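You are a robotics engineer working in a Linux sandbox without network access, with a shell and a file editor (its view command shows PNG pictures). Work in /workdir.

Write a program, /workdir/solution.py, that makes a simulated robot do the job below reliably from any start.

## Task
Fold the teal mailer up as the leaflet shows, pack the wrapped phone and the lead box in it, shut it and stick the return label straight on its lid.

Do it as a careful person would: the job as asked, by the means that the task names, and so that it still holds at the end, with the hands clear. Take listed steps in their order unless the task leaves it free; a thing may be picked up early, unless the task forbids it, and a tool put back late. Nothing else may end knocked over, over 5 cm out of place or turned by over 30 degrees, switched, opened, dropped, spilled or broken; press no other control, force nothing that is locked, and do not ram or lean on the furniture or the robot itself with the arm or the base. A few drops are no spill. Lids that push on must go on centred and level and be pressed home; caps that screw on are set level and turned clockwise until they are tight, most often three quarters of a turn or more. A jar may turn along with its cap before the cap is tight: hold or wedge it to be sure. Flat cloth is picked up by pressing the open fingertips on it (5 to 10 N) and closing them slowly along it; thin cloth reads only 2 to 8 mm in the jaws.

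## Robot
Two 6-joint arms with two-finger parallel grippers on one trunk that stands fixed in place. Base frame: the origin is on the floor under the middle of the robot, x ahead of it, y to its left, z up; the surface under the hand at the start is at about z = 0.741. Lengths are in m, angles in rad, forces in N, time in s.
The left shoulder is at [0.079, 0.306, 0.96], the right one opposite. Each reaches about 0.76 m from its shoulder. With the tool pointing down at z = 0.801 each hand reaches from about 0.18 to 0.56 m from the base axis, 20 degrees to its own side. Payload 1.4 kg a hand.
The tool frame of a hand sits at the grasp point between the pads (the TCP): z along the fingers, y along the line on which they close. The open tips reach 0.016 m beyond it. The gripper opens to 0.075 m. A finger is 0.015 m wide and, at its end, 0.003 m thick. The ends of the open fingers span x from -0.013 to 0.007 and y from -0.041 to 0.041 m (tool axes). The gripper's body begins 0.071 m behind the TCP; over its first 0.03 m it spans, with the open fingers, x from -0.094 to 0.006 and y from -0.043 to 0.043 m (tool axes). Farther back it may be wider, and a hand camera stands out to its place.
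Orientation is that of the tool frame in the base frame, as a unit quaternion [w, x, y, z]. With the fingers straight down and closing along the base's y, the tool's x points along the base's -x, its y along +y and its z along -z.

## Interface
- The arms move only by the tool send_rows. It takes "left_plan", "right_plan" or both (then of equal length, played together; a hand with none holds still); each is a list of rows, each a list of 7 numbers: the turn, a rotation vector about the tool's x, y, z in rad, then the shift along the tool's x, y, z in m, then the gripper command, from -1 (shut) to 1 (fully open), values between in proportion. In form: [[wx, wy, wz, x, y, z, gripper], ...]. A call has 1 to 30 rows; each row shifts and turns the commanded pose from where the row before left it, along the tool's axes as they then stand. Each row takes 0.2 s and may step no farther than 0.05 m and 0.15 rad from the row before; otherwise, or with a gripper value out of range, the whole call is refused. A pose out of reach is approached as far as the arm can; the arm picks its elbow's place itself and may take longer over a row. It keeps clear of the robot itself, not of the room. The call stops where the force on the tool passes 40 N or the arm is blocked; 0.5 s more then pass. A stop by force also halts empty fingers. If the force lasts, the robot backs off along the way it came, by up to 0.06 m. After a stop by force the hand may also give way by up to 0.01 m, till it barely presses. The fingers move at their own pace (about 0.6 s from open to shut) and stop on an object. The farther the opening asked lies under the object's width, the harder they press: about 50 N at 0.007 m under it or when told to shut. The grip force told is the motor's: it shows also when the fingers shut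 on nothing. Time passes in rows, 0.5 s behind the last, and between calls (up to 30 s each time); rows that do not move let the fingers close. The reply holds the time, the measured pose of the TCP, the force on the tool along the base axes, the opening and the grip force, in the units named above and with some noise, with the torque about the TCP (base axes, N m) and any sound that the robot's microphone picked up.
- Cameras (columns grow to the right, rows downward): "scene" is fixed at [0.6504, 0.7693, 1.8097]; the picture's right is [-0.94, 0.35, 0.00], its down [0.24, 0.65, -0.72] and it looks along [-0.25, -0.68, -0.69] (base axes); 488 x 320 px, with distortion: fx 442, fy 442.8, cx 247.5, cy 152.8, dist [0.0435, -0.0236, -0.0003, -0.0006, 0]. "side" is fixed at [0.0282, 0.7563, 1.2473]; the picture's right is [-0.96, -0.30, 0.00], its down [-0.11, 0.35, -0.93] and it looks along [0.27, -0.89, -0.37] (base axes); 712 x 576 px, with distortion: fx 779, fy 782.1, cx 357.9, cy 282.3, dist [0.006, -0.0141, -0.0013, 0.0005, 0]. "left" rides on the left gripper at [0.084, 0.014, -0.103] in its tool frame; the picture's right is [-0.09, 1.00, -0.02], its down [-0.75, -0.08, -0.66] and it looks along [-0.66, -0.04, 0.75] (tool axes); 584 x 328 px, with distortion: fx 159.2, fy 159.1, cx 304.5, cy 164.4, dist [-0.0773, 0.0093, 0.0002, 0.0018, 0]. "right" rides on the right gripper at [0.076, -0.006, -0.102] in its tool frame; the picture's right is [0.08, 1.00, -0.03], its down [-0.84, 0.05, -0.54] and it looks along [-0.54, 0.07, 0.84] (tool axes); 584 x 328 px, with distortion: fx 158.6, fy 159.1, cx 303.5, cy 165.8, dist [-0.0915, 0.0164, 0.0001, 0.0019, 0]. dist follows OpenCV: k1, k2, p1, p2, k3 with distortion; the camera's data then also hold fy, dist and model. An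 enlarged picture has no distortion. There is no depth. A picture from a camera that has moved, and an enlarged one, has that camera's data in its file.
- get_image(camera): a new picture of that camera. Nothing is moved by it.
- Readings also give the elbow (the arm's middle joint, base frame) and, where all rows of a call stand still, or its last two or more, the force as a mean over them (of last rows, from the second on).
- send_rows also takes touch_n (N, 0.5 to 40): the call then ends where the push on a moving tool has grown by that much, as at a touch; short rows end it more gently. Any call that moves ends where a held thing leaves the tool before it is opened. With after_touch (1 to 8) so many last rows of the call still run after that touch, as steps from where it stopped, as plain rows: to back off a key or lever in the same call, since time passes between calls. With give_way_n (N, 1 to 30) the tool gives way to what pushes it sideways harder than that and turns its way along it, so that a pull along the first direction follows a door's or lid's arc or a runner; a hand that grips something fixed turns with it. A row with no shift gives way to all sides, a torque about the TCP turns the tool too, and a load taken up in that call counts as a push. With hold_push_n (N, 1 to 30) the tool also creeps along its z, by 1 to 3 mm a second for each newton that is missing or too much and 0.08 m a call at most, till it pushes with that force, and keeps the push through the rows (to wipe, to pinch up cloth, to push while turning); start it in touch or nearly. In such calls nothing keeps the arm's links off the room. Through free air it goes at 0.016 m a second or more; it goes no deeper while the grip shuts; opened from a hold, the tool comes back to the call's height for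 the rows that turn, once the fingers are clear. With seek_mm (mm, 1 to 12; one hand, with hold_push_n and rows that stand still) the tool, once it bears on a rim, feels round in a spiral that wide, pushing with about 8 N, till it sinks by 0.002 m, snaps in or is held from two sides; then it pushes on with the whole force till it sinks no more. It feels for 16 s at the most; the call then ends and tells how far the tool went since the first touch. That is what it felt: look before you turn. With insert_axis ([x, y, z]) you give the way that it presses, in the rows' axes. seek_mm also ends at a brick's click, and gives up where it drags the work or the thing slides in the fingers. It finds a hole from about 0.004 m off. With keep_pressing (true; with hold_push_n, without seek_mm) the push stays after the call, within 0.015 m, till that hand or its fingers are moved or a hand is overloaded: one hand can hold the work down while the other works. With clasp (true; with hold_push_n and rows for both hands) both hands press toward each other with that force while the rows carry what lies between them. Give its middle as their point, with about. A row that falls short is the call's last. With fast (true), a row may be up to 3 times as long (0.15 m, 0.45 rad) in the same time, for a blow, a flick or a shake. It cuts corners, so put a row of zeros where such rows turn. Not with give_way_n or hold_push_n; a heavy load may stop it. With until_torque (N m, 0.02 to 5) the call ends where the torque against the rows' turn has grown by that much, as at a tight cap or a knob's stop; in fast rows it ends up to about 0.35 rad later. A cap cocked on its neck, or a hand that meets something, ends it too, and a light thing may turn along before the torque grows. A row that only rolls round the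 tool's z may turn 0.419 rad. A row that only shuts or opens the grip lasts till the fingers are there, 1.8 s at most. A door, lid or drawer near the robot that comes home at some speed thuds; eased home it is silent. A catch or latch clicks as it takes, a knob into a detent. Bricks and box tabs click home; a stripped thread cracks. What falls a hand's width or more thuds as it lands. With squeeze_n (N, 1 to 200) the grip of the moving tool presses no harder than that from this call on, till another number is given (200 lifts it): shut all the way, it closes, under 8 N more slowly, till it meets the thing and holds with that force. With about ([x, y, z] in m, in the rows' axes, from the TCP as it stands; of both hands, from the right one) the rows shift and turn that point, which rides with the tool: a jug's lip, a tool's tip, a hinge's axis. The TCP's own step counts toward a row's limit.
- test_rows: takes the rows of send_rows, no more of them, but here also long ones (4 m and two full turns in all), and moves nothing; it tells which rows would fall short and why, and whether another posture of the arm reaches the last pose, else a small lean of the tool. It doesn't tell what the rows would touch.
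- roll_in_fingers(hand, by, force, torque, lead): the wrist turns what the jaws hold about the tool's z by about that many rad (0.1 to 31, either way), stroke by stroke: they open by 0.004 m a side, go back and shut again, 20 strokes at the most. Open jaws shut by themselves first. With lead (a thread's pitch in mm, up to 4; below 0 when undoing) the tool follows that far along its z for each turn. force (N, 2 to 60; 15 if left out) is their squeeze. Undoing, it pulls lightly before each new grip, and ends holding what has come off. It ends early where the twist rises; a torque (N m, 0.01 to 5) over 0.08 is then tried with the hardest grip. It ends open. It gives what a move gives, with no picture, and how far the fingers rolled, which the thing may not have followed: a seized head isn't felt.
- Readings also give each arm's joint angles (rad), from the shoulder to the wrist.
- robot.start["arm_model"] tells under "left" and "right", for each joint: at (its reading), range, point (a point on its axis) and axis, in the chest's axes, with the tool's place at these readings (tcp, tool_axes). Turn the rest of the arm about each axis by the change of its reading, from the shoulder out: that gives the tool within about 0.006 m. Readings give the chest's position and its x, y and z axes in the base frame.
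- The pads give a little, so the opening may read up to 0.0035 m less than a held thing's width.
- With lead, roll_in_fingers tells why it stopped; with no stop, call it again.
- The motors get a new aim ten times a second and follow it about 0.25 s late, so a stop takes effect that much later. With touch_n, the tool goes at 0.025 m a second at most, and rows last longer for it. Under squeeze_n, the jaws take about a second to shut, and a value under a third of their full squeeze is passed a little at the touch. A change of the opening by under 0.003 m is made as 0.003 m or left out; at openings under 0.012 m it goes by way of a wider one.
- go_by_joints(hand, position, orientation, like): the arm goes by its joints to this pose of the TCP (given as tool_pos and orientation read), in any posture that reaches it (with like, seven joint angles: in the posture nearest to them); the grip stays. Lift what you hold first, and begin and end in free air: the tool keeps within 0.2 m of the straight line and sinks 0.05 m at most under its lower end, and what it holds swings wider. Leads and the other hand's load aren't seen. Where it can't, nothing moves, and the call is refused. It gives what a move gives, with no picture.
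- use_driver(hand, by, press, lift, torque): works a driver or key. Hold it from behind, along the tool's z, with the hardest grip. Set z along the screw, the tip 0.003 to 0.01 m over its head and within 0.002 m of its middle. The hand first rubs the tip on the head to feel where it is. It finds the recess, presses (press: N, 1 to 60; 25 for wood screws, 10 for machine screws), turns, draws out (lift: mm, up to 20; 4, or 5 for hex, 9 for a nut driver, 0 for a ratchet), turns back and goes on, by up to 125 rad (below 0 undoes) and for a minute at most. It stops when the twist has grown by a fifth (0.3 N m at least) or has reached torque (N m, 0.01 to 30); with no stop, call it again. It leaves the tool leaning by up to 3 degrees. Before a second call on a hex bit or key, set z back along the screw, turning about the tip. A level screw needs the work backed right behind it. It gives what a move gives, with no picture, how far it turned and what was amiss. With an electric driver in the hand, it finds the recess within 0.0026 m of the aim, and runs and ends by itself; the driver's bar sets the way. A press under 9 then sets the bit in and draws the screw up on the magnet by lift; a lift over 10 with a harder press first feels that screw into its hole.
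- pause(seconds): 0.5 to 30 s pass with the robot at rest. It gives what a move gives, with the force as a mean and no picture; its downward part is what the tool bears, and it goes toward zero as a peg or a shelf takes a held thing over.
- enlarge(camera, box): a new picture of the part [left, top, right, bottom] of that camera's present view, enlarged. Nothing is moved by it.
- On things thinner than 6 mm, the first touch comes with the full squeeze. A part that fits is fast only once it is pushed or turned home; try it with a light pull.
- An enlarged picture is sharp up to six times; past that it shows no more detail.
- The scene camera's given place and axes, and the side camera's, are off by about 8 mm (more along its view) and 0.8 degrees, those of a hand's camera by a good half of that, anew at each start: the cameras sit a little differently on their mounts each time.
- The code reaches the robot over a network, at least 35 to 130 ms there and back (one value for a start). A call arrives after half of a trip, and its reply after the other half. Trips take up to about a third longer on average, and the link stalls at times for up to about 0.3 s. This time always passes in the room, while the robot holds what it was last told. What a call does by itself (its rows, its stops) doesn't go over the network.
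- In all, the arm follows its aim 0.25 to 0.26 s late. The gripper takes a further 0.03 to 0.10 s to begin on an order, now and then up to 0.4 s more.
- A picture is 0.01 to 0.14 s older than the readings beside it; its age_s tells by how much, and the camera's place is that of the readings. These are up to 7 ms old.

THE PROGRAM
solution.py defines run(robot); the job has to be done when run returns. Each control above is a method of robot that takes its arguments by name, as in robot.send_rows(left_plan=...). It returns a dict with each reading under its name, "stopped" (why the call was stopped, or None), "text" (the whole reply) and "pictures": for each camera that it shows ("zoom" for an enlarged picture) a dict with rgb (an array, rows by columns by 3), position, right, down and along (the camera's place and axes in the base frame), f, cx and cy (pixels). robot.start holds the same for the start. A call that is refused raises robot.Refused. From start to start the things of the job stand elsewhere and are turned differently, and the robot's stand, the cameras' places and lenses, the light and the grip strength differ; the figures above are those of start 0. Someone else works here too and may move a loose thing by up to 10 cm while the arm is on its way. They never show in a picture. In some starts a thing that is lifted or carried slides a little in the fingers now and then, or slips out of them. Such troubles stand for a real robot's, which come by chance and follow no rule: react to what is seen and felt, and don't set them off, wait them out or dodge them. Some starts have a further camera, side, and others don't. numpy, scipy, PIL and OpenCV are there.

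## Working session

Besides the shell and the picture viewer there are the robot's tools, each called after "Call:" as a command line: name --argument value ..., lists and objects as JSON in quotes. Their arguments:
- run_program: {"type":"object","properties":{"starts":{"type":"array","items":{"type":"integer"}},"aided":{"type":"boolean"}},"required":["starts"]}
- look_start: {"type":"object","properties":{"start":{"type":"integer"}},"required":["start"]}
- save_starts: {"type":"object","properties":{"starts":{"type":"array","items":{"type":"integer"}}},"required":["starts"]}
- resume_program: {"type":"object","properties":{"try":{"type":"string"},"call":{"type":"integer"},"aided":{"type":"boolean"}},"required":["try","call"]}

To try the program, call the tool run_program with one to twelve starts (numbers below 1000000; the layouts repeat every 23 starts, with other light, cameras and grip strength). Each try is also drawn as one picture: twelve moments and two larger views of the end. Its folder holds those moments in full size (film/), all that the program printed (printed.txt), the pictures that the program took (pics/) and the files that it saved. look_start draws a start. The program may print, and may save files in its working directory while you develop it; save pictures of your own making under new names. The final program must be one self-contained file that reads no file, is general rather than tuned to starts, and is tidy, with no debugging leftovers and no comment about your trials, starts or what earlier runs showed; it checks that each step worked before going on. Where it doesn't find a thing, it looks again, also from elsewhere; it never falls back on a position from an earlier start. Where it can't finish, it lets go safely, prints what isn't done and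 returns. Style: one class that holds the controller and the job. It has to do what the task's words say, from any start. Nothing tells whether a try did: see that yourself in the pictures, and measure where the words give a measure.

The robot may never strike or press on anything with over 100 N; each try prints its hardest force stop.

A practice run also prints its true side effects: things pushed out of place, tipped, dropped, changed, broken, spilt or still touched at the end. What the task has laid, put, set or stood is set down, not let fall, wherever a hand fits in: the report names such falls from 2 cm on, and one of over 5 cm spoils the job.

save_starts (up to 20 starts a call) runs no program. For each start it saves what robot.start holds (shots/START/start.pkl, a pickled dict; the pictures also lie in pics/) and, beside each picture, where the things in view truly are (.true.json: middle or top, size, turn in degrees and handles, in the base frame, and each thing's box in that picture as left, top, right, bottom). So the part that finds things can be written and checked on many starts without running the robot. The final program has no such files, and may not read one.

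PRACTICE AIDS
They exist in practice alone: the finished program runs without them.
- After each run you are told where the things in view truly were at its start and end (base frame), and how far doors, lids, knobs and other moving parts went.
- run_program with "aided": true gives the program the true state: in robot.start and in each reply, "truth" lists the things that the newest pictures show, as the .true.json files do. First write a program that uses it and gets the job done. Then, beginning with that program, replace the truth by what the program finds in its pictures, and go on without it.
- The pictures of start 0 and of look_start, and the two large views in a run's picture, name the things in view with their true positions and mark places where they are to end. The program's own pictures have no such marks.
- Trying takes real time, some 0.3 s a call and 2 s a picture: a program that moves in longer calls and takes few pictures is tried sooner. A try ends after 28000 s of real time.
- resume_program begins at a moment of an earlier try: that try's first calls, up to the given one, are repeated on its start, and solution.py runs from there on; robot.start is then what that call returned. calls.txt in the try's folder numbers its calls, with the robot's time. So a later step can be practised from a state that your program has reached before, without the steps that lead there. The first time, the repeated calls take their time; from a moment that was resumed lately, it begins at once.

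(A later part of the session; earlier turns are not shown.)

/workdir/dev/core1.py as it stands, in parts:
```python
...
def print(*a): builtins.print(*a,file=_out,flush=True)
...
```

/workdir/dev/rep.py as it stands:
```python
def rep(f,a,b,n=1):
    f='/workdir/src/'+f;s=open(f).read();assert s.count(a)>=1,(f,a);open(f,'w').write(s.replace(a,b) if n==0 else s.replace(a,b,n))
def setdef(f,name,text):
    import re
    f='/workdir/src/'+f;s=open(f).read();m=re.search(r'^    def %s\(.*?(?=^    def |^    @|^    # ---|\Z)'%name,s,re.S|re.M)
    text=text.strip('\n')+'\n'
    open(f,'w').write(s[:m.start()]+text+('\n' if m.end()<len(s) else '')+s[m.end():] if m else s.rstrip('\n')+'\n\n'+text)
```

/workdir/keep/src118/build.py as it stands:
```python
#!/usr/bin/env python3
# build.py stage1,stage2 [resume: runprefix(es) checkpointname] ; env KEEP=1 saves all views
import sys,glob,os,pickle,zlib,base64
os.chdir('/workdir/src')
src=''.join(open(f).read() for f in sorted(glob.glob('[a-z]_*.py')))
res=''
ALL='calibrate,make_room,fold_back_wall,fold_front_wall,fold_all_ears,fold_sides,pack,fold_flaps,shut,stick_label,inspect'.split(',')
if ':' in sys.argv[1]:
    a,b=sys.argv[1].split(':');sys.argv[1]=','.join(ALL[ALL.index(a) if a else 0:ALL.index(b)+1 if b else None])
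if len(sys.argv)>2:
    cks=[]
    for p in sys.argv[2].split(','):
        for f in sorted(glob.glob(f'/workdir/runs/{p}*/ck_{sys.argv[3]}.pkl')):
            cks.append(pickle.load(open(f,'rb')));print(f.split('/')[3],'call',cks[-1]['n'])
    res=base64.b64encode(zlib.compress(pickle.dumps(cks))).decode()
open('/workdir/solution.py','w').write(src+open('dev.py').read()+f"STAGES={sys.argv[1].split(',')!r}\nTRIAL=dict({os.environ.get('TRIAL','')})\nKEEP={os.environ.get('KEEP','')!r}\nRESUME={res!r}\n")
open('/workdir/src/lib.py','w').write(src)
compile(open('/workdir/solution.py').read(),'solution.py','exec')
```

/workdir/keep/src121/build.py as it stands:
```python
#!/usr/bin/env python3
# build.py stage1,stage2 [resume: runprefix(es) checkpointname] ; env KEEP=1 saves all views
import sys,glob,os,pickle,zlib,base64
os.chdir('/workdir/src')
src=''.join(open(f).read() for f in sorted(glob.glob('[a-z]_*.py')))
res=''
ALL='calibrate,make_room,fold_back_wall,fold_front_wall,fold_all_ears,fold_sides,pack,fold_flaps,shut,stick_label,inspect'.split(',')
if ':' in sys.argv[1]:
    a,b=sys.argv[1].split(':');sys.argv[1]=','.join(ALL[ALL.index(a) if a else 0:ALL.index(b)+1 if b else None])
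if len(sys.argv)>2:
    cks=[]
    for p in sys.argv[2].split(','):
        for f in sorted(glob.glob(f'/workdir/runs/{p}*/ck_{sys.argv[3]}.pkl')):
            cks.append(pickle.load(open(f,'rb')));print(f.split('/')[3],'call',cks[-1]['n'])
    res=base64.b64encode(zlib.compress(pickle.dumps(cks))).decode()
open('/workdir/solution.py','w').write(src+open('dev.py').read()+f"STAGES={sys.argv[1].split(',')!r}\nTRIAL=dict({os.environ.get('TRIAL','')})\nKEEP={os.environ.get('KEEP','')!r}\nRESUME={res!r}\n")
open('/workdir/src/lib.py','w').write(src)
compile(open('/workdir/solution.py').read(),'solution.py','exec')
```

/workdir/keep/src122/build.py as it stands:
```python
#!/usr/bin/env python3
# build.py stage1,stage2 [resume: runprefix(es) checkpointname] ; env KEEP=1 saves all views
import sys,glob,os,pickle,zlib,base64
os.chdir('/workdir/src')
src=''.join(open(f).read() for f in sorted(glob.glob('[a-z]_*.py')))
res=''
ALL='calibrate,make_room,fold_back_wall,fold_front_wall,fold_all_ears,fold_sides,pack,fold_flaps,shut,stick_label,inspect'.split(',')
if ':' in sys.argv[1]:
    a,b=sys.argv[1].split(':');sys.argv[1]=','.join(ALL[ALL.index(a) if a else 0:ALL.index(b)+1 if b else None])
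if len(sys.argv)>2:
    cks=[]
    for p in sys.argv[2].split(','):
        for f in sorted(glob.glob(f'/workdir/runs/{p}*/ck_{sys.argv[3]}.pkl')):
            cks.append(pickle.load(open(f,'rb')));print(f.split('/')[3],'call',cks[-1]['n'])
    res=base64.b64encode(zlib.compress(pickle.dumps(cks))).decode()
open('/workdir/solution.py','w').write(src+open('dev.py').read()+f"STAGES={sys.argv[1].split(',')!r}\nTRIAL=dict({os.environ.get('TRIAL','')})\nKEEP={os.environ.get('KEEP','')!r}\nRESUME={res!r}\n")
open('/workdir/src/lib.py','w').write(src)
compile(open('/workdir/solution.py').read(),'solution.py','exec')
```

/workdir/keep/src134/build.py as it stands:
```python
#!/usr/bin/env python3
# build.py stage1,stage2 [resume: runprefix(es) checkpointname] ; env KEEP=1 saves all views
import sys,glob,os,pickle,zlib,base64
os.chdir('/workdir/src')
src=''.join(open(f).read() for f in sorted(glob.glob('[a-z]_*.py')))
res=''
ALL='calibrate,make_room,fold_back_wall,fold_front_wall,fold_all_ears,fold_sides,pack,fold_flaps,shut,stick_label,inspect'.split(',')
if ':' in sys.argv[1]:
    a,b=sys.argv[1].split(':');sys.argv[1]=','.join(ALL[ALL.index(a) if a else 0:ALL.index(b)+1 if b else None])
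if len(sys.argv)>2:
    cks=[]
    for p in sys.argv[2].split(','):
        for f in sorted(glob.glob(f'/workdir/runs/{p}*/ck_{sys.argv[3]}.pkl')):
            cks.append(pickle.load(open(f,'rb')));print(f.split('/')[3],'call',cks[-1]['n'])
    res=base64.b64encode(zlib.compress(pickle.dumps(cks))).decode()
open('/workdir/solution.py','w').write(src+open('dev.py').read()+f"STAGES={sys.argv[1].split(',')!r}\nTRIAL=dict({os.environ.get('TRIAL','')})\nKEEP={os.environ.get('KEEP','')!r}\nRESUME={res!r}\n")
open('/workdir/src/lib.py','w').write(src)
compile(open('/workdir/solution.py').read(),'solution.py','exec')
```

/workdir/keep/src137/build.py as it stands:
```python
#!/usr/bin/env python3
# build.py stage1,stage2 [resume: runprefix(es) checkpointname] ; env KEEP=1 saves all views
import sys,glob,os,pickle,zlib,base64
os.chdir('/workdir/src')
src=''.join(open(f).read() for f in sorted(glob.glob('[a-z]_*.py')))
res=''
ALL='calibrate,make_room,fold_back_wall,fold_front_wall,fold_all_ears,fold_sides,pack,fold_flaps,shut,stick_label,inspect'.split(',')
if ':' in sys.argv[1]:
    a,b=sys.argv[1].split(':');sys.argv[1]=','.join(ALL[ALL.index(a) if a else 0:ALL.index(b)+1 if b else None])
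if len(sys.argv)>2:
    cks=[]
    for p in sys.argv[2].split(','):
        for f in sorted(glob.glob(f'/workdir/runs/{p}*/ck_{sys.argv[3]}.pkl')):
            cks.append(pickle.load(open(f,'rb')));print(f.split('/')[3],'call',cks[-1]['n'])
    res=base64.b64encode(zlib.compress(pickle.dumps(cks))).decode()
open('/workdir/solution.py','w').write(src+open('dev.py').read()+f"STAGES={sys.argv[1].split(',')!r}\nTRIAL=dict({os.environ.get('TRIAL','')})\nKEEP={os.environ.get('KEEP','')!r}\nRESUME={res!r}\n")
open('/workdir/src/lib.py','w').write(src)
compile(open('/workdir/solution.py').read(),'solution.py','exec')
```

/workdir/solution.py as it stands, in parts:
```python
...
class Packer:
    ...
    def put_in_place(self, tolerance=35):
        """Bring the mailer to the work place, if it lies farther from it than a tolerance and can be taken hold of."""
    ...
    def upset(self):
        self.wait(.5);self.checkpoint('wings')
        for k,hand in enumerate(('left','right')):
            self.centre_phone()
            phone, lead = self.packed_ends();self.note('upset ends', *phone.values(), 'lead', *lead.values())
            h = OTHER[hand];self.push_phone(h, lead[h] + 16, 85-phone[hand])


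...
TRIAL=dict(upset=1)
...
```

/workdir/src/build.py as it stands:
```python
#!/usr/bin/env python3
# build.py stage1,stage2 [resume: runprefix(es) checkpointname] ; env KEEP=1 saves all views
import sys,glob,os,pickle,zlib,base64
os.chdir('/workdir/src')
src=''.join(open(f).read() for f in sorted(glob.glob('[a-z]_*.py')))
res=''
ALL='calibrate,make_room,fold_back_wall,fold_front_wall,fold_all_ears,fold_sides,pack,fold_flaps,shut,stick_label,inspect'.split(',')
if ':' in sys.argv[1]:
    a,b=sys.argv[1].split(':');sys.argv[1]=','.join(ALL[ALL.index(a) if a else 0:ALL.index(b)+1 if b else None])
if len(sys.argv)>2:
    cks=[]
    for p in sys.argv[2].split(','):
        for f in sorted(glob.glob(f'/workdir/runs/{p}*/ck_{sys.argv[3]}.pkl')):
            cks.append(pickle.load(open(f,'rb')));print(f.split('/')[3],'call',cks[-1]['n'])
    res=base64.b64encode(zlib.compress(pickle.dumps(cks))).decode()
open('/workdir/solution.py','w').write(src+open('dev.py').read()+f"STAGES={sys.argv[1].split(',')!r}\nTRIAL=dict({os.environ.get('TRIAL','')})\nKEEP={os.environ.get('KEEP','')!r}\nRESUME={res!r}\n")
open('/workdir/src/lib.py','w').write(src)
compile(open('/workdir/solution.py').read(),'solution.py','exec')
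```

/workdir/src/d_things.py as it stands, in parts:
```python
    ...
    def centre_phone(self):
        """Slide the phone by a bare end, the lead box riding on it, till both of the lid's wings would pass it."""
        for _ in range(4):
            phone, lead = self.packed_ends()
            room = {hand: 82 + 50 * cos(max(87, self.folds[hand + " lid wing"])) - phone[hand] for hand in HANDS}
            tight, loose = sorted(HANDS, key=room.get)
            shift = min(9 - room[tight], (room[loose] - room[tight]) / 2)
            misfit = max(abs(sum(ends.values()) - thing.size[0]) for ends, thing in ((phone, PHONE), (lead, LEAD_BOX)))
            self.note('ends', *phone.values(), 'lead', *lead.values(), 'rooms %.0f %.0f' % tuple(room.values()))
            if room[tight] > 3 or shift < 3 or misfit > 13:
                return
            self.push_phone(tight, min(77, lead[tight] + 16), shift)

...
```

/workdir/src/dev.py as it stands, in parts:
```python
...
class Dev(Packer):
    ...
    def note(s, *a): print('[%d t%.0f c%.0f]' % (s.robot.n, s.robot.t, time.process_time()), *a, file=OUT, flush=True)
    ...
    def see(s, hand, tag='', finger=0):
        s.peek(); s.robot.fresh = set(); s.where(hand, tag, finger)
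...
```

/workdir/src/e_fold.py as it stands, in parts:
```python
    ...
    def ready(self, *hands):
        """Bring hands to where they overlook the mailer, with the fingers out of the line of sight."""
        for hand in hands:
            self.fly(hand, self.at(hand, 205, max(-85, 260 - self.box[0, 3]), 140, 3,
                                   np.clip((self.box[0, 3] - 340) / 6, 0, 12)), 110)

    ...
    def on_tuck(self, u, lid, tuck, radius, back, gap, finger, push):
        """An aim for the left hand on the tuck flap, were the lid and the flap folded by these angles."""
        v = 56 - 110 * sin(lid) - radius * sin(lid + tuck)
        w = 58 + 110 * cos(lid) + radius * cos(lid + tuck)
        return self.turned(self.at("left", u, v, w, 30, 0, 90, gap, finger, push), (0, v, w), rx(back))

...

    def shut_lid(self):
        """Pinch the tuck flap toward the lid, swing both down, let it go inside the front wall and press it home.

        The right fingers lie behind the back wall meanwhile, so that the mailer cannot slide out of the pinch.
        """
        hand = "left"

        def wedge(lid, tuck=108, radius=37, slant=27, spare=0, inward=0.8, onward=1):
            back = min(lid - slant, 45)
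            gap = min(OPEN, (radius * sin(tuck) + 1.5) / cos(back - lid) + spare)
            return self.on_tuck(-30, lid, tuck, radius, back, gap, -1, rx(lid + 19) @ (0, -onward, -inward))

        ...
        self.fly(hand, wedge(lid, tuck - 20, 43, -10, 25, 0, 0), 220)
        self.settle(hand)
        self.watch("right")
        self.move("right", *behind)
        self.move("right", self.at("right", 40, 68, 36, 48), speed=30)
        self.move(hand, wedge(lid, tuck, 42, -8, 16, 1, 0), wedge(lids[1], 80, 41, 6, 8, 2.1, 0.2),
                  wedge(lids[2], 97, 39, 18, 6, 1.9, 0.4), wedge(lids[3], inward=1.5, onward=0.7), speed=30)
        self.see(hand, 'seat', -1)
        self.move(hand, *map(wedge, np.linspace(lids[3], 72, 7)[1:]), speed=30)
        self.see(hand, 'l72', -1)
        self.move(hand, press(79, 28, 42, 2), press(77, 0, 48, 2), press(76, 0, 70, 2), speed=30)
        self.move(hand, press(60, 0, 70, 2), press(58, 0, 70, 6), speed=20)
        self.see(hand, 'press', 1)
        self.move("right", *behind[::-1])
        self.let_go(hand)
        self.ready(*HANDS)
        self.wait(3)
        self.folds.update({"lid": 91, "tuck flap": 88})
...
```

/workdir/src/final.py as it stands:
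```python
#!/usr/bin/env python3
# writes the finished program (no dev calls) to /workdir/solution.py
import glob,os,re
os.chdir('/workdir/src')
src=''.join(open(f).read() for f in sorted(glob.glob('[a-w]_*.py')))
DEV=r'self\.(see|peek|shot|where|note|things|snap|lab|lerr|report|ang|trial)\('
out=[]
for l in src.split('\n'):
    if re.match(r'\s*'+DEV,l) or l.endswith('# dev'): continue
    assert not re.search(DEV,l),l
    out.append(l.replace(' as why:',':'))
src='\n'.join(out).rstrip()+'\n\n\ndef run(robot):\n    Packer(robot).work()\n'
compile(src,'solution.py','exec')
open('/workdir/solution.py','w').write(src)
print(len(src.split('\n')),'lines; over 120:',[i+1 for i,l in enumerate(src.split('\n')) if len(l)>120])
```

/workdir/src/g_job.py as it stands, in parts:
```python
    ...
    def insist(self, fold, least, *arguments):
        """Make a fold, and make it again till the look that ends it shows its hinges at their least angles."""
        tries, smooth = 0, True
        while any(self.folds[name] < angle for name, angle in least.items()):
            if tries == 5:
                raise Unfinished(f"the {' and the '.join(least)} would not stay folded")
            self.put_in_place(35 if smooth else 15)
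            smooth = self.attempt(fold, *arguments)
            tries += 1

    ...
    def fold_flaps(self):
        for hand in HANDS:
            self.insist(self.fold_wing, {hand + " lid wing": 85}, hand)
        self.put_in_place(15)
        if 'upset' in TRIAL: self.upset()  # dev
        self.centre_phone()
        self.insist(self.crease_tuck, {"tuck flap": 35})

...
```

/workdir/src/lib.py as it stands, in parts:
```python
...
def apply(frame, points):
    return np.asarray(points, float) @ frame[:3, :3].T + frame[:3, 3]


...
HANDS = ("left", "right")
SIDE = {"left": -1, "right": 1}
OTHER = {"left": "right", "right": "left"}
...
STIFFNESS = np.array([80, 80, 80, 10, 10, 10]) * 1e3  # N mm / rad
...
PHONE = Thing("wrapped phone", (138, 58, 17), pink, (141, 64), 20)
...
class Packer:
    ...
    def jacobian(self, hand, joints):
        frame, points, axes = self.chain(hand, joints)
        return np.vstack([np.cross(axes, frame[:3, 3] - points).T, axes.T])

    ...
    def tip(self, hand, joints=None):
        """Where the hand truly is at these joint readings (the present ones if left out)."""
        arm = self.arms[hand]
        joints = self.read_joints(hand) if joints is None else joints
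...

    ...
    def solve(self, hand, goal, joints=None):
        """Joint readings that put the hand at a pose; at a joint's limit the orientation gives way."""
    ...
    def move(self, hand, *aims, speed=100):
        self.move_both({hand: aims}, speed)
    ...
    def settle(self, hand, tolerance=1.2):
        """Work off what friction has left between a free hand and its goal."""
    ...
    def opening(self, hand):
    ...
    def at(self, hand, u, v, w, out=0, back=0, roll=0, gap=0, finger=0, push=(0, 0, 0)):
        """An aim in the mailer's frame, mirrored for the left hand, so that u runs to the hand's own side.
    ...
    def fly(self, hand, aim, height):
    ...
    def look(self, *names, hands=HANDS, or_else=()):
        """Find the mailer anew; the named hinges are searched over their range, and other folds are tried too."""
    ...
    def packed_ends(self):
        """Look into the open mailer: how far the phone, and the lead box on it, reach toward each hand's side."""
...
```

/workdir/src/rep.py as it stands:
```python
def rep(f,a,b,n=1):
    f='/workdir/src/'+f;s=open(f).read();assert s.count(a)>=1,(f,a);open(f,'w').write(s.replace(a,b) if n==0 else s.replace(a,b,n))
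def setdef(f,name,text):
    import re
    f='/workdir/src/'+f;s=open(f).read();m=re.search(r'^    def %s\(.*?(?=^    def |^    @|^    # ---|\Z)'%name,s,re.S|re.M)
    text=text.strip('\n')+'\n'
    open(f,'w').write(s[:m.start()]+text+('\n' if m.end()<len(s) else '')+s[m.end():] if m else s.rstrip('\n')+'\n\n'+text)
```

```bash
cd /workdir; for f in runs/{111,112,118,126,138,144}_*/out.txt; do grep -q " l72 " $f && echo $(echo $f | cut -d/ -f2) $(grep -B2 -m1 " seat l" $f | head -1 >/dev/null; sed -n '1,/ seat l/p' $f | grep " look " | tail -1 | grep -oE "\[ *[0-9]+\. +-?[0-9]+\.\] [-0-9.]+" | head -1) $(grep -m1 -B1 " seat l" $f | grep -oE " l=[0-9]+|miss [^ ]+") $(grep -m1 -B1 " l72 l" $f | grep -oE " (l|tf)=[0-9]+|miss [^ ]+"); done | sed 's/miss//g; s/_start/_/'; grep -c . runs/145*/lag.txt; grep -E '!!|astray' runs/145*/out.txt | cut -c1-200
```

```text
111_14 [429. 113.] -89.4 l=16  (-0,4,2) l=69 tf=122  (0,2,1)
111_4 [440. 112.] -94.7 l=18  (0,4,2) l=69 tf=120  (-0,1,1)
111_5 [466. 114.] -92.0 l=22  (1,-2,0) l=70 tf=122  (1,1,1)
112_23 [426. 70.] -89.6 l=18  (-2,3,4) l=71 tf=117  (-1,-1,0)
112_25 [427. 73.] -92.0 l=20  (-1,1,-1) l=70 tf=117  (-2,1,1)
112_29 [433. 76.] -95.0 l=15  (-3,5,3) l=68 tf=123  (-1,2,2)
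112_31 [434. 99.] -94.1 l=18  (-2,4,2) l=70 tf=118  (-2,1,1)
112_33 [437. 68.] -90.0 l=18  (-2,3,0) l=70 tf=118  (0,1,1)
112_36 [427. 87.] -89.6 l=18  (1,3,3) l=70 tf=117  (1,-0,1)
112_38 [430. 70.] -90.6 l=17  (0,5,3) l=69 tf=127  (1,2,1)
112_43 [437. 109.] -87.3 l=20  (-1,2,-1) l=70 tf=119  (-1,0,1)
112_44 [436. 111.] -90.8 l=12  (1,7,0) l=65 tf=132  (0,5,3)
118_24 [432. 109.] -89.4 l=16  (-2,3,-0) l=66 tf=128  (-1,2,0)
118_26 [425. 95.] -90.3 l=17  (-0,4,2) l=67 tf=125  (0,1,1)
118_27 [428. 110.] -88.7 l=16  (-1,3,4) l=67 tf=123  (-1,2,3)
118_28 [429. 112.] -90.0 l=16  (-2,5,2) l=70 tf=121  (-2,3,1)
118_30 [428. 113.] -88.2 l=17  (0,6,0) l=67 tf=128  (1,5,3)
118_32 [425. 105.] -89.3 l=16  (-3,4,-1) l=67 tf=126  (-4,2,2)
118_34 [426. 110.] -89.8 l=18  (-1,4,3) l=69 tf=123  (-2,1,2)
118_35 [427. 59.] -87.7 l=16  (-1,2,1) l=68 tf=128  (-0,-1,1)
118_39 [430. 73.] -88.8 l=19  (-0,1,1) l=69 tf=119  (-1,0,2)
118_40 [432. 96.] -88.3 l=23  (-0,-2,-3) l=70 tf=120  (-1,1,-0)
118_41 [429. 70.] -91.1 l=21  (-0,-2,-2) l=68 tf=124  (-0,0,1)
126_115 [429. 73.] -91.7 l=17  (-2,3,1) l=68 tf=120  (-2,2,2)
126_128 [436. 78.] -94.2 l=17  (-2,2,5) l=68 tf=119  (-1,-0,2)
126_231 [429. 113.] -88.5 l=17  (-0,3,-0) l=69 tf=122  (-1,2,0)
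126_242 [431. 70.] -91.8 l=16  (-0,6,0) l=70 tf=126  (1,3,-0)
126_243 [428. 86.] -90.0 l=17  (-2,0,2) l=70 tf=121  (-2,-2,1)
126_252 [423. 75.] -89.5 l=20  (-1,-1,3) l=70 tf=115  (-1,-2,2)
138_301 [429. 69.] -90.2 l=17  (-0,3,4) l=69 tf=118  (-1,1,2)
138_307 [430. 106.] -90.5 l=18  (-1,3,4) l=70 tf=117  (-0,-0,1)
138_314 [422. 70.] -91.7 l=16  (-0,5,1) l=70 tf=122  (-1,1,1)
138_317 [430. 71.] -89.0 l=38  (1,-14,-4) l=73 tf=114  (-2,1,4)
144_317 [436. 55.] -99.3 l=35  (-1,-11,-3) l=73 tf=116  (-1,0,3)
168
[932 t1326 c26] astray right False [ -6.9  -2.1 -10.2]
```

```bash
cd /workdir/src; python3 - <<'E'
from rep import *
rep('e_fold.py','''        self.move(hand, *map(wedge, np.linspace(lids[3], 72, 7)[1:]), speed=30)
''','''        self.swing_lid([wedge(lid) for lid in np.linspace(lids[3], 72, 7)[1:]])
''')
rep('e_fold.py','''    def shut_lid(self):''','''    def swing_lid(self, aims):
        """Take the pinched lid through aims; a hand that the flap draws toward the front wall is steered back."""
        def ahead():
            return backward @ (self.arms["left"].goal - self.tip("left"))[:3, 3]

        backward, force = self.box[:3, 1], 0
        if ahead() < 4:
            self.move("left", *aims, speed=30)
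            return
        for aim in aims:
            force = np.clip(force + 0.15 * (ahead() + 2), 0, 4)
            self.move("left", aim._replace(push=aim.push + force * backward), speed=30)
            self.see("left", 'steer %.1f' % force, -1)

    def shut_lid(self):''')
E
./build.py shut 145 fold_flaps; cd ..; dev/T <<'E'
j=job('145','fold_flaps')
for lid in (23,45,72):
    a=j.on_tuck(-30,lid,108,37,min(lid-27,45),41,-1,(0,0,0));J=j.box[:3,:3].T@j.jacobian('left',j.solve('left',a.pose))[:3];print((J/STIFFNESS)@J.T)
E
```

```text
145_start317 call 837
[[5.7 0.2 2. ]
 [0.2 7.8 1.6]
 [2.  1.6 4. ]]
[[6.  0.3 3. ]
 [0.3 7.2 4. ]
 [3.  4.  5.4]]
[[ 6.2 -0.3  3.4]
 [-0.3  4.6  4.4]
 [ 3.4  4.4  7.5]]
```

Call:
resume_program --try "145_start317" --call 837 --aided true

```text
start 317: the program ran to its end; ended at 1240 s after 53 calls; force stops 0; side effects: none; picture: runs/146_start317/film.png
truly, at the start (base frame, m): teal mailer middle [0.338, -0.105, 0.734], turned -84.0 degrees; wrapped phone middle [0.634, 0.13, 0.741], turned 22.0 degrees; teal mailer inside top [0.342, -0.104, 0.735], turned -84.0 degrees; lead box middle [0.483, 0.156, 0.743], turned -136.0 degrees; return label middle [0.488, -0.373, 0.808], turned -86.0 degrees; teal mailer left inner wall middle [0.318, 0.076, 0.734], turned to 0.0 degrees (shut 90.0, open 0.0); teal mailer left wall top middle [0.321, 0.046, 0.734], turned to 0.0 degrees (shut 90.0, open 0.0); teal mailer left outer wall middle [0.324, 0.015, 0.734], turned to -0.0 degrees (shut 90.0, open 0.0); teal mailer left back ear middle [0.408, 0.017, 0.734], turned to 0.0 degrees (shut 90.0, open 0.0); teal mailer left front ear middle [0.242, -0.001, 0.734], turned to -0.0 degrees (shut 90.0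, open 0.0); teal mailer right outer wall middle [0.351, -0.224, 0.734], turned to -0.0 degrees (shut 90.0, open 0.0); teal mailer right wall top middle [0.354, -0.255, 0.734], turned to 0.0 degrees (shut 90.0, open 0.0); teal mailer right front ear middle [0.267, -0.226, 0.734], turned to -0.0 degrees (shut 90.0, open 0.0); teal mailer right inner wall middle [0.358, -0.286, 0.734], turned to 0.0 degrees (shut 90.0, open 0.0); teal mailer right back ear middle [0.433, -0.208, 0.734], turned to 0.0 degrees (shut 90.0, open 0.0); teal mailer front wall middle [0.254, -0.114, 0.734], turned to 0.0 degrees (shut 90.0, open 0.0)
truly, at the end (base frame, m): teal mailer middle [0.446, 0.075, 0.734], turned -93.0 degrees; wrapped phone middle [0.467, 0.085, 0.743], turned 83.0 degrees; teal mailer inside top [0.45, 0.075, 0.735], turned -93.0 degrees; lead box middle [0.466, 0.084, 0.762], turned -99.0 degrees; return label middle [0.488, -0.373, 0.808], turned -86.0 degrees; teal mailer right wall top middle [0.442, -0.014, 0.792], turned to 88.2 degrees (shut 90.0, open 0.0); teal mailer left wall top middle [0.45, 0.164, 0.792], turned to 88.9 degrees (shut 90.0, open 0.0); teal mailer right front ear middle [0.41, -0.012, 0.761], turned to 89.5 degrees (shut 90.0, open 0.0); teal mailer right outer wall middle [0.441, -0.016, 0.763], turned to 89.6 degrees (shut 90.0, open 0.0); teal mailer left outer wall middle [0.45, 0.166, 0.763], turned to 89.6 degrees (shut 90.0, open 0.0); teal mailer right lid wing middle [0.441, -0.007, 0.768], turned to 90.8 degrees (shut 90.0, open 0.0); teal mailer right inner wall middle [0.442, -0.011, 0.763], turned to 92.1 degrees (shut 90.0, open 0.0); teal mailer left lid wing middle [0.45, 0.157, 0.768], turned to 89.9 degrees (shut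 90.0, open 0.0); teal mailer left inner wall middle [0.45, 0.161, 0.763], turned to 91.4 degrees (shut 90.0, open 0.0); teal mailer front wall middle [0.39, 0.078, 0.762], turned to 89.4 degrees (shut 90.0, open 0.0); teal mailer tuck flap middle [0.392, 0.078, 0.761], turned to 88.0 degrees (shut 90.0, open 0.0)
truly, parts that move: teal mailer left inner wall turns from 90 (shut) to 0 (open) degrees: 0 at the start, 0 to 91.4 on the way, 91.4 at the end; teal mailer left wall top turns from 90 (shut) to 0 (open) degrees: 0 at the start, 0 to 89.5 on the way, 88.9 at the end; teal mailer left outer wall turns from 90 (shut) to 0 (open) degrees: -0 at the start, -0 to 89.6 on the way, 89.6 at the end; teal mailer left back ear turns from 90 (shut) to 0 (open) degrees: 0 at the start, 0 to 89.5 on the way, 89.5 at the end; teal mailer left front ear turns from 90 (shut) to 0 (open) degrees: -0 at the start, -0 to 89.5 on the way, 89.5 at the end; teal mailer right outer wall turns from 90 (shut) to 0 (open) degrees: -0 at the start, -0 to 89.6 on the way, 89.6 at the end; teal mailer right wall top turns from 90 (shut) to 0 (open) degrees: 0 at the start, 0 to 88.3 on the way, 88.2 at the end; teal mailer right front ear turns from 90 (shut) to 0 (open) degrees: -0 at the start, -0 to 89.5 on the way, 89.5 at the end
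```

```bash
cd /workdir; cat > dev/L <<'E'
#!/bin/bash
grep -v watch /workdir/runs/$1*/out.txt | sed -E 's/ (lfe|lbe|low|lwt|liw|rfe|rbe|row|rwt|riw|fw|bw)=[0-9()]+//g; s/ tilt 0//' | cut -d']' -f2- | cut -c1-110
E
chmod +x dev/L; dev/L 146 | head -30
```

```text
 look 330 0.76 [452.  77.] -88.6 err [-2.  2.] 0.4
  (5,-3,0) yaw 0 l=24 tf=114
 seat l (-29.7,-20.4,137.0) miss (0,-6,2) rot 1 F (2,-0,3) gap 41.0 
  (5,-3,0) yaw 0 l=29 tf=125
 steer 1.1 l (-31.0,-24.5,121.1) miss (-1,0,-3) rot 0 F (-1,3,2) gap 40.8 
  (5,-3,0) yaw 0 l=32 tf=128
 steer 1.4 l (-31.1,-28.3,111.9) miss (-1,5,0) rot 1 F (-1,2,2) gap 40.8 
  (5,-3,0) yaw 0 l=40 tf=128
 steer 0.9 l (-31.5,-34.3,101.2) miss (-1,6,3) rot 2 F (-3,4,-1) gap 41.0 
  (5,-3,0) yaw 0 l=48 tf=128
 steer 0.3 l (-30.9,-40.8,86.8) miss (-1,4,3) rot 2 F (-2,3,1) gap 41.0 
  (5,-3,0) yaw 0 l=59 tf=126
 steer 0.0 l (-30.8,-46.4,71.6) miss (-1,1,2) rot 1 F (-0,1,2) gap 41.0 
  (5,-3,0) yaw 0 l=68 tf=125
 steer 0.1 l (-31.0,-47.7,57.0) miss (-1,1,2) rot 1 F (-0,-0,4) gap 41.0 
  (5,-3,0) yaw 0 l=68 tf=125
 l72 l (-31.0,-47.7,57.0) miss (-1,1,2) rot 1 F (-0,-0,4) gap 41.0 
  (2,-10,0) yaw -4 l=92 tf=88
 press l (-26.4,-16.9,60.7) miss (4,-2,3) rot 1 F (2,-1,14) gap 69.4 
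 free (2,-10,0) yaw -4
 look 397 0.47 [450.  81.] -92.9 err [3. 3.] 0.1 l=93
 == checkpoint shut call 890
```

```bash
cd /workdir/src; sed -i 's/force + 0.15 \* (ahead() + 2)/force + 0.11 * (ahead() + 2)/' e_fold.py; cat >> x_exp.py <<'E'

    def pushes(self):
        def S(hand):
            m=np.array([SIDE[hand],1,1]);B=inv(self.box);t='%.0f+%.0f'%(self.pad(hand,-1)[0],self.opening(hand))
            self.robot.get_image(camera=OTHER[hand]);T=self.robot.truth
            L=lambda n:(apply(B,1e3*np.array(T[n]['centre'])+self.G)*m)[0]
            return t+'[b%.0f c%.0f]'%(L('teal mailer'),L('lead box'))
        for speed,press in ((8,5),(8,3.5),(30,3.5),(8,5),(8,3.5),(8,3.5),(8,5),(30,5)):
            phone, lead = self.packed_ends();hand=max(HANDS,key=phone.get);shift=9;start=min(77,lead[hand]+16)
            if phone[hand]<77: hand=OTHER[hand];start=lead[hand]+16;shift=83-phone[OTHER[hand]]
            def pad(u, above=0, press=0, spread=0):
                return self.at(hand, u, 7 - min(0.8 * above, 50), PHONE.size[2] + 5 + above, -18, 38, 10, spread * 1.14 * (82 - u), -1, (0, 0, -press))
            end = start - shift
            self.fly(hand, pad(start - 3, 70), 120);self.move(hand, pad(start - 3, 42), speed=60);self.settle(hand);r=[S(hand)]
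            self.move(hand, pad(start, 20), pad(start, 2), pad(start, 0, press), speed=30);r+=[S(hand)]
            self.move(hand, pad(start, 0, press, 1), pad(end, 0, press, 1), speed=speed);r+=[S(hand)]
            self.move(hand, pad(end, 0, 0, 1), pad(end, 12, 0, 0.8), speed=30);r+=[S(hand)]
            self.move(hand, pad(end, 62));self.ready(hand);self.look()
            self.note('R',hand[0],speed,press,phone[hand],start,shift,*r)
E
./build.py shut 145 fail
```

```text
145_start317 call 1013
```

Call:
resume_program --try "145_start317" --call 1013 --aided true

```text
start 317: the program ran to its end; ended at 1494 s after 48 calls; force stops 0; side effects: none; picture: runs/147_start317/film.png
truly, at the start (base frame, m): teal mailer middle [0.338, -0.105, 0.734], turned -84.0 degrees; wrapped phone middle [0.634, 0.13, 0.741], turned 22.0 degrees; teal mailer inside top [0.342, -0.104, 0.735], turned -84.0 degrees; lead box middle [0.483, 0.156, 0.743], turned -136.0 degrees; return label middle [0.488, -0.373, 0.808], turned -86.0 degrees; teal mailer left inner wall middle [0.318, 0.076, 0.734], turned to 0.0 degrees (shut 90.0, open 0.0); teal mailer left wall top middle [0.321, 0.046, 0.734], turned to 0.0 degrees (shut 90.0, open 0.0); teal mailer left outer wall middle [0.324, 0.015, 0.734], turned to -0.0 degrees (shut 90.0, open 0.0); teal mailer left back ear middle [0.408, 0.017, 0.734], turned to 0.0 degrees (shut 90.0, open 0.0); teal mailer left front ear middle [0.242, -0.001, 0.734], turned to -0.0 degrees (shut 90.0, open 0.0); teal mailer right outer wall middle [0.351, -0.224, 0.734], turned to -0.0 degrees (shut 90.0, open 0.0); teal mailer right wall top middle [0.354, -0.255, 0.734], turned to 0.0 degrees (shut 90.0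, open 0.0); teal mailer right front ear middle [0.267, -0.226, 0.734], turned to -0.0 degrees (shut 90.0, open 0.0); teal mailer right inner wall middle [0.358, -0.286, 0.734], turned to 0.0 degrees (shut 90.0, open 0.0); teal mailer right back ear middle [0.433, -0.208, 0.734], turned to 0.0 degrees (shut 90.0, open 0.0); teal mailer front wall middle [0.254, -0.114, 0.734], turned to 0.0 degrees (shut 90.0, open 0.0)
truly, at the end (base frame, m): teal mailer middle [0.494, 0.081, 0.734], turned -96.0 degrees; wrapped phone middle [0.52, 0.092, 0.743], turned 84.0 degrees; lead box middle [0.518, 0.092, 0.762], turned -98.0 degrees; return label middle [0.488, -0.373, 0.808], turned -86.0 degrees; teal mailer right wall top middle [0.485, -0.008, 0.792], turned to 88.0 degrees (shut 90.0, open 0.0); teal mailer right front ear middle [0.454, -0.004, 0.761], turned to 89.5 degrees (shut 90.0, open 0.0); teal mailer left wall top middle [0.503, 0.169, 0.792], turned to 88.8 degrees (shut 90.0, open 0.0); teal mailer right outer wall middle [0.485, -0.01, 0.763], turned to 89.6 degrees (shut 90.0, open 0.0); teal mailer right lid wing middle [0.485, -0.001, 0.768], turned to 90.8 degrees (shut 90.0, open 0.0); teal mailer right inner wall middle [0.485, -0.005, 0.763], turned to 91.9 degrees (shut 90.0, open 0.0); teal mailer left outer wall middle [0.503, 0.171, 0.763], turned to 89.6 degrees (shut 90.0, open 0.0); teal mailer left lid wing middle [0.502, 0.164, 0.768], turned to 88.1 degrees (shut 90.0, open 0.0); teal mailer left inner wall middle [0.503, 0.167, 0.763], turned to 91.3 degrees (shut 90.0, open 0.0); teal mailer front wall middle [0.438, 0.086, 0.762], turned to 89.4 degrees (shut 90.0, open 0.0); teal mailer tuck flap middle [0.44, 0.086, 0.761], turned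 to 88.1 degrees (shut 90.0, open 0.0); teal mailer lid middle [0.494, 0.081, 0.79], turned to 91.5 degrees (shut 90.0, open 0.0)
truly, parts that move: teal mailer left inner wall turns from 90 (shut) to 0 (open) degrees: 0 at the start, 0 to 91.4 on the way, 91.3 at the end; teal mailer left wall top turns from 90 (shut) to 0 (open) degrees: 0 at the start, 0 to 89 on the way, 88.8 at the end; teal mailer left outer wall turns from 90 (shut) to 0 (open) degrees: -0 at the start, -0 to 89.6 on the way, 89.6 at the end; teal mailer left back ear turns from 90 (shut) to 0 (open) degrees: 0 at the start, 0 to 0 on the way, 0 at the end; teal mailer left front ear turns from 90 (shut) to 0 (open) degrees: -0 at the start, -0 to 89.5 on the way, 89.5 at the end; teal mailer right outer wall turns from 90 (shut) to 0 (open) degrees: -0 at the start, -0 to 89.6 on the way, 89.6 at the end; teal mailer right wall top turns from 90 (shut) to 0 (open) degrees: 0 at the start, 0 to 88.2 on the way, 88 at the end; teal mailer right front ear turns from 90 (shut) to 0 (open) degrees: -0 at the start, -0 to 89.5 on the way, 89.5 at the end
```

```bash
cd /workdir; dev/L 147 | head -24; cd src; ./build.py pushes 145 wings
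```

```text
 look 177 0.53 [495.  85.] -88.5 err [0. 1.] 0.5
  (5,-3,0) yaw -2 tf=104
 seat l (-26.6,-52.5,93.4) miss (3,-14,-11) rot 3 F (2,-6,1) gap 40.5 
  (0,6,0) yaw -7 l=66 tf=104
 steer 1.8 l (-21.8,-48.7,83.0) miss (8,-7,-13) rot 3 F (-2,1,-2) gap 40.5 
  (0,6,0) yaw -7 l=70 tf=106
 steer 2.7 l (-21.2,-49.2,75.5) miss (9,-5,-13) rot 3 F (-0,1,-0) gap 40.5 
  (0,6,0) yaw -7 l=72 tf=111
 steer 3.5 l (-21.7,-47.2,71.1) miss (8,-1,-9) rot 2 F (-2,1,-1) gap 40.5 
  (0,6,0) yaw -7 l=74 tf=115
 steer 3.8 l (-22.3,-45.8,67.9) miss (8,2,-4) rot 2 F (2,-2,2) gap 40.5 
  (0,6,0) yaw -7 l=77 tf=118
 steer 3.9 l (-22.3,-45.6,60.5) miss (8,3,-3) rot 2 F (1,-1,2) gap 40.5 
  (0,6,0) yaw -7 l=78 tf=124
 steer 3.8 l (-22.3,-42.6,57.2) miss (8,5,2) rot 2 F (0,-2,3) gap 40.5 
  (0,6,0) yaw -7 l=78 tf=124
 l72 l (-22.3,-42.6,57.2) miss (8,5,2) rot 2 F (0,-2,3) gap 40.5 
  (6,-3,0) yaw -8 l=92 tf=88
 press l (-27.7,-14.8,60.7) miss (2,0,2) rot 1 F (3,-3,13) gap 69.9 
 free (6,-3,0) yaw -8
 look 498 0.55 [498.  88.] -95.3 err [3. 4.] 0.7 l=90(92) tf=98(88)
 == checkpoint shut call 1061
145_start317 call 707
```

Call:
resume_program --try "145_start317" --call 707 --aided true

```text
start 317: the program ran to its end; ended at 1217 s after 164 calls; force stops 0; side effects: none; picture: runs/148_start317/film.png
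truly, at the start (base frame, m): teal mailer middle [0.338, -0.105, 0.734], turned -84.0 degrees; wrapped phone middle [0.634, 0.13, 0.741], turned 22.0 degrees; teal mailer inside top [0.342, -0.104, 0.735], turned -84.0 degrees; lead box middle [0.483, 0.156, 0.743], turned -136.0 degrees; return label middle [0.488, -0.373, 0.808], turned -86.0 degrees; teal mailer left inner wall middle [0.318, 0.076, 0.734], turned to 0.0 degrees (shut 90.0, open 0.0); teal mailer left wall top middle [0.321, 0.046, 0.734], turned to 0.0 degrees (shut 90.0, open 0.0); teal mailer left outer wall middle [0.324, 0.015, 0.734], turned to -0.0 degrees (shut 90.0, open 0.0); teal mailer left back ear middle [0.408, 0.017, 0.734], turned to 0.0 degrees (shut 90.0, open 0.0); teal mailer left front ear middle [0.242, -0.001, 0.734], turned to -0.0 degrees (shut 90.0, open 0.0); teal mailer right outer wall middle [0.351, -0.224, 0.734], turned to -0.0 degrees (shut 90.0, open 0.0); teal mailer right wall top middle [0.354, -0.255, 0.734], turned to 0.0 degrees (shut 90.0, open 0.0); teal mailer right front ear middle [0.267, -0.226, 0.734], turned to -0.0 degrees (shut 90.0, open 0.0); teal mailer right inner wall middle [0.358, -0.286, 0.734], turned to 0.0 degrees (shut 90.0, open 0.0); teal mailer right back ear middle [0.433, -0.208, 0.734], turned to 0.0 degrees (shut 90.0, open 0.0); teal mailer front wall middle [0.254, -0.114, 0.734], turned to 0.0 degrees (shut 90.0, open 0.0)
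truly, at the end (base frame, m): teal mailer middle [0.467, 0.085, 0.734], turned -84.0 degrees; wrapped phone middle [0.495, 0.072, 0.743], turned 96.0 degrees; teal mailer inside top [0.471, 0.085, 0.735], turned -84.0 degrees; lead box middle [0.492, 0.075, 0.762], turned -86.0 degrees; return label middle [0.488, -0.373, 0.808], turned -86.0 degrees; teal mailer left lid wing middle [0.492, 0.171, 0.848], turned to 90.0 degrees (shut 90.0, open 0.0); teal mailer left wall top middle [0.458, 0.173, 0.792], turned to 88.9 degrees (shut 90.0, open 0.0); teal mailer left outer wall middle [0.458, 0.175, 0.763], turned to 89.6 degrees (shut 90.0, open 0.0); teal mailer left inner wall middle [0.458, 0.171, 0.763], turned to 91.5 degrees (shut 90.0, open 0.0); teal mailer right front ear middle [0.445, -0.007, 0.761], turned to 89.5 degrees (shut 90.0, open 0.0); teal mailer right wall top middle [0.477, -0.003, 0.792], turned to 88.1 degrees (shut 90.0, open 0.0); teal mailer left back ear middle [0.489, 0.176, 0.761], turned to 89.5 degrees (shut 90.0, open 0.0); teal mailer right lid wing middle [0.51, 0.007, 0.848], turned to 90.9 degrees (shut 90.0, open 0.0); teal mailer right outer wall middle [0.477, -0.005, 0.763], turned to 89.6 degrees (shut 90.0, open 0.0); teal mailer right inner wall middle [0.477, -0.001, 0.763], turned to 92.4 degrees (shut 90.0, open 0.0); teal mailer front wall middle [0.411, 0.079, 0.762], turned to 89.2 degrees (shut 90.0, open 0.0)
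truly, parts that move: teal mailer left inner wall turns from 90 (shut) to 0 (open) degrees: 0 at the start, 0 to 91.5 on the way, 91.5 at the end; teal mailer left wall top turns from 90 (shut) to 0 (open) degrees: 0 at the start, 0 to 89.4 on the way, 88.9 at the end; teal mailer left outer wall turns from 90 (shut) to 0 (open) degrees: -0 at the start, -0 to 89.6 on the way, 89.6 at the end; teal mailer left back ear turns from 90 (shut) to 0 (open) degrees: 0 at the start, 0 to 89.5 on the way, 89.5 at the end; teal mailer left front ear turns from 90 (shut) to 0 (open) degrees: -0 at the start, -0 to 89.5 on the way, 89.5 at the end; teal mailer right outer wall turns from 90 (shut) to 0 (open) degrees: -0 at the start, -0 to 89.6 on the way, 89.6 at the end; teal mailer right wall top turns from 90 (shut) to 0 (open) degrees: 0 at the start, 0 to 88.3 on the way, 88.1 at the end; teal mailer right front ear turns from 90 (shut) to 0 (open) degrees: -0 at the start, -0 to 89.5 on the way, 89.5 at the end
[ WARN:0@194.741] global loadsave.cpp:1063 imwrite_ Unsupported depth image for selected encoder is fallbacked to CV_8U.
```

```bash
cd /workdir; grep -E " R |FAIL|!!|DIST" runs/148*/out.txt | cut -d']' -f2- | cut -c1-190
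```

```text
 R r 8 5 78.0 64.0 9 63+0[b4 c11] 65+0[b4 c11] 58+31[b9 c2] 59+25[b9 c2]
 R r 8 3.5 64.0 52.0 8.0 50+0[b5 c-1] 53+0[b5 c-1] 48+43[b7 c-9] 48+35[b7 c-9]
 R l 30 3.5 85.0 74.0 9 74+0[b-5 c11] 74+0[b-5 c11] 68+20[b7 c7] 66+16[b7 c7]
 R l 8 5 69.0 59.0 13.0 56+0[b-5 c-4] 59+0[b-5 c-4] 47+40[b1 c-10] 49+33[b1 c-11]
 R r 8 3.5 85.0 69.0 9 67+0[b6 c18] 71+0[b6 c18] 65+25[b14 c9] 68+19[b14 c9]
 R r 8 3.5 69.0 54.0 12.0 51+0[b7 c2] 56+0[b7 c2] 48+45[b11 c-7] 48+36[b11 c-8]
 R l 8 5 84.0 76.0 9 72+0[b-6 c12] 76+0[b-7 c11] 71+17[b3 c1] 68+14[b3 c1]
 R l 30 5 66.0 57.0 10.0 53+0[b-6 c-6] 57+0[b-6 c-6] 47+40[b3 c-6] 47+32[b3 c-6]
```

```bash
cd /workdir/src; python3 - <<'E'
from rep import *
f='d_things.py'
rep(f,'spread * 1.14 * (82 - u)','spread * 1.25 * (76 - u)')
rep(f,'min(77, lead[tight] + 16)','min(75, lead[tight] + 16)')
rep(f,'if room[tight] > 3 or','if room[tight] > 2.5 or')
rep(f,'''        for _ in range(4):
            phone, lead = self.packed_ends()''','''        for _ in range(4):
            self.put_in_place(15)
            phone, lead = self.packed_ends()''')
rep('g_job.py','''        self.put_in_place(15)
        if 'upset' in TRIAL: self.upset()  # dev
''','')
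rep('g_job.py','if tries == 5:','if tries == 7:')
E
./build.py pack >/dev/null; ./final.py; diff ../keep/final137.py ../solution.py; python3 -m pyflakes ../solution.py 2>&1 | head -3; mkdir -p ../keep/src149; cp [a-g]_*.py ../keep/src149/; cp ../solution.py ../keep/final149.py
```

```text
2065 lines; over 120: []
1128a1129,1172
>     def packed_ends(self):
>         """Look into the open mailer: how far the phone, and the lead box on it, reach toward each hand's side."""
>         self.fly("left", self.at("left", 40, -68, 165, 3, 12), 140)
>         view = self.view("left", self.outline())
>         self.ready("left")
>         box = self.fit([view], self.box, self.folds, slack=(10, 10, 10, 0.03, 0.03, 0.05)).box
>         u, v = np.meshgrid(np.arange(-87.0, 88), np.arange(-28.0, 48))
>         lower, upper = (self.sample(view.rgb, self.project(view, apply(box, np.dstack([u, v, 0 * u + w]))), 0)
>                         for w in np.cumsum([PHONE.size[2], LEAD_BOX.size[2]]))
>         paper = 1 + np.percentile(upper, 90, axis=(0, 1))
>         marks = (lower / paper) @ (1, -1.15, 0) > 0.02, (upper > 0.72 * paper).all(2)
>         return [{hand: (SIDE[hand] * u[0, mark.sum(0) > 8]).max(initial=0) for hand in HANDS} for mark in marks]
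> 
>     def centre_phone(self):
>         """Slide the phone by a bare end, the lead box riding on it, till both of the lid's wings would pass it."""
>         for _ in range(4):
>             self.put_in_place(15)
>             phone, lead = self.packed_ends()
>             room = {hand: 82 + 50 * cos(max(87, self.folds[hand + " lid wing"])) - phone[hand] for hand in HANDS}
>             tight, loose = sorted(HANDS, key=room.get)
>             shift = min(9 - room[tight], (room[loose] - room[tight]) / 2)
>             misfit = max(abs(sum(ends.values()) - thing.size[0]) for ends, thing in ((phone, PHONE), (lead, LEAD_BOX)))
>             if room[tight] > 2.5 or shift < 3 or misfit > 13:
>                 return
>             self.push_phone(tight, min(75, lead[tight] + 16), shift)
> 
>     def push_phone(self, hand, start, shift):
>         """Slide the packed phone away from a side wall: open the jaws between that wall and a u on the phone's top."""
>         def pad(u, above=0, press=0, spread=0):
>             return self.at(hand, u, 7 - min(0.8 * above, 50), PHONE.size[2] + 5 + above, -18, 38, 10,
>                            spread * 1.25 * (76 - u), -1, (0, 0, -press))
> 
>         end = start - shift
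>         self.fly(hand, pad(start - 3, 70), 120)
>         self.move(hand, pad(start - 3, 42), speed=60)
>         self.settle(hand)
>         self.watch(OTHER[hand])
>         self.move(hand, pad(start, 20), pad(start, 2), pad(start, 0, 5), speed=30)
>         self.move(hand, pad(start, 0, 5, 1), pad(end, 0, 5, 1), speed=30)
>         self.move(hand, pad(end, 0, 0, 1), pad(end, 12, 0, 0.8), speed=30)
>         self.move(hand, pad(end, 62))
>         self.ready(hand)
>         self.look()
> 
1702a1747,1759
>     def swing_lid(self, aims):
>         """Take the pinched lid through aims; a hand that the flap draws toward the front wall is steered back."""
>         def ahead():
>             return backward @ (self.arms["left"].goal - self.tip("left"))[:3, 3]
> 
>         backward, force = self.box[:3, 1], 0
>         if ahead() < 4:
>             self.move("left", *aims, speed=30)
>             return
>         for aim in aims:
>             force = np.clip(force + 0.11 * (ahead() + 2), 0, 4)
>             self.move("left", aim._replace(push=aim.push + force * backward), speed=30)
> 
1728c1785
<         self.move(hand, *map(wedge, np.linspace(lids[3], 72, 7)[1:]), speed=30)
---
>         self.swing_lid([wedge(lid) for lid in np.linspace(lids[3], 72, 7)[1:]])
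1909c1966
<             if tries == 5:
---
>             if tries == 7:
1975c2032
<         self.put_in_place(15)
---
>         self.centre_phone()
python3.13: No module named pyflakes
```

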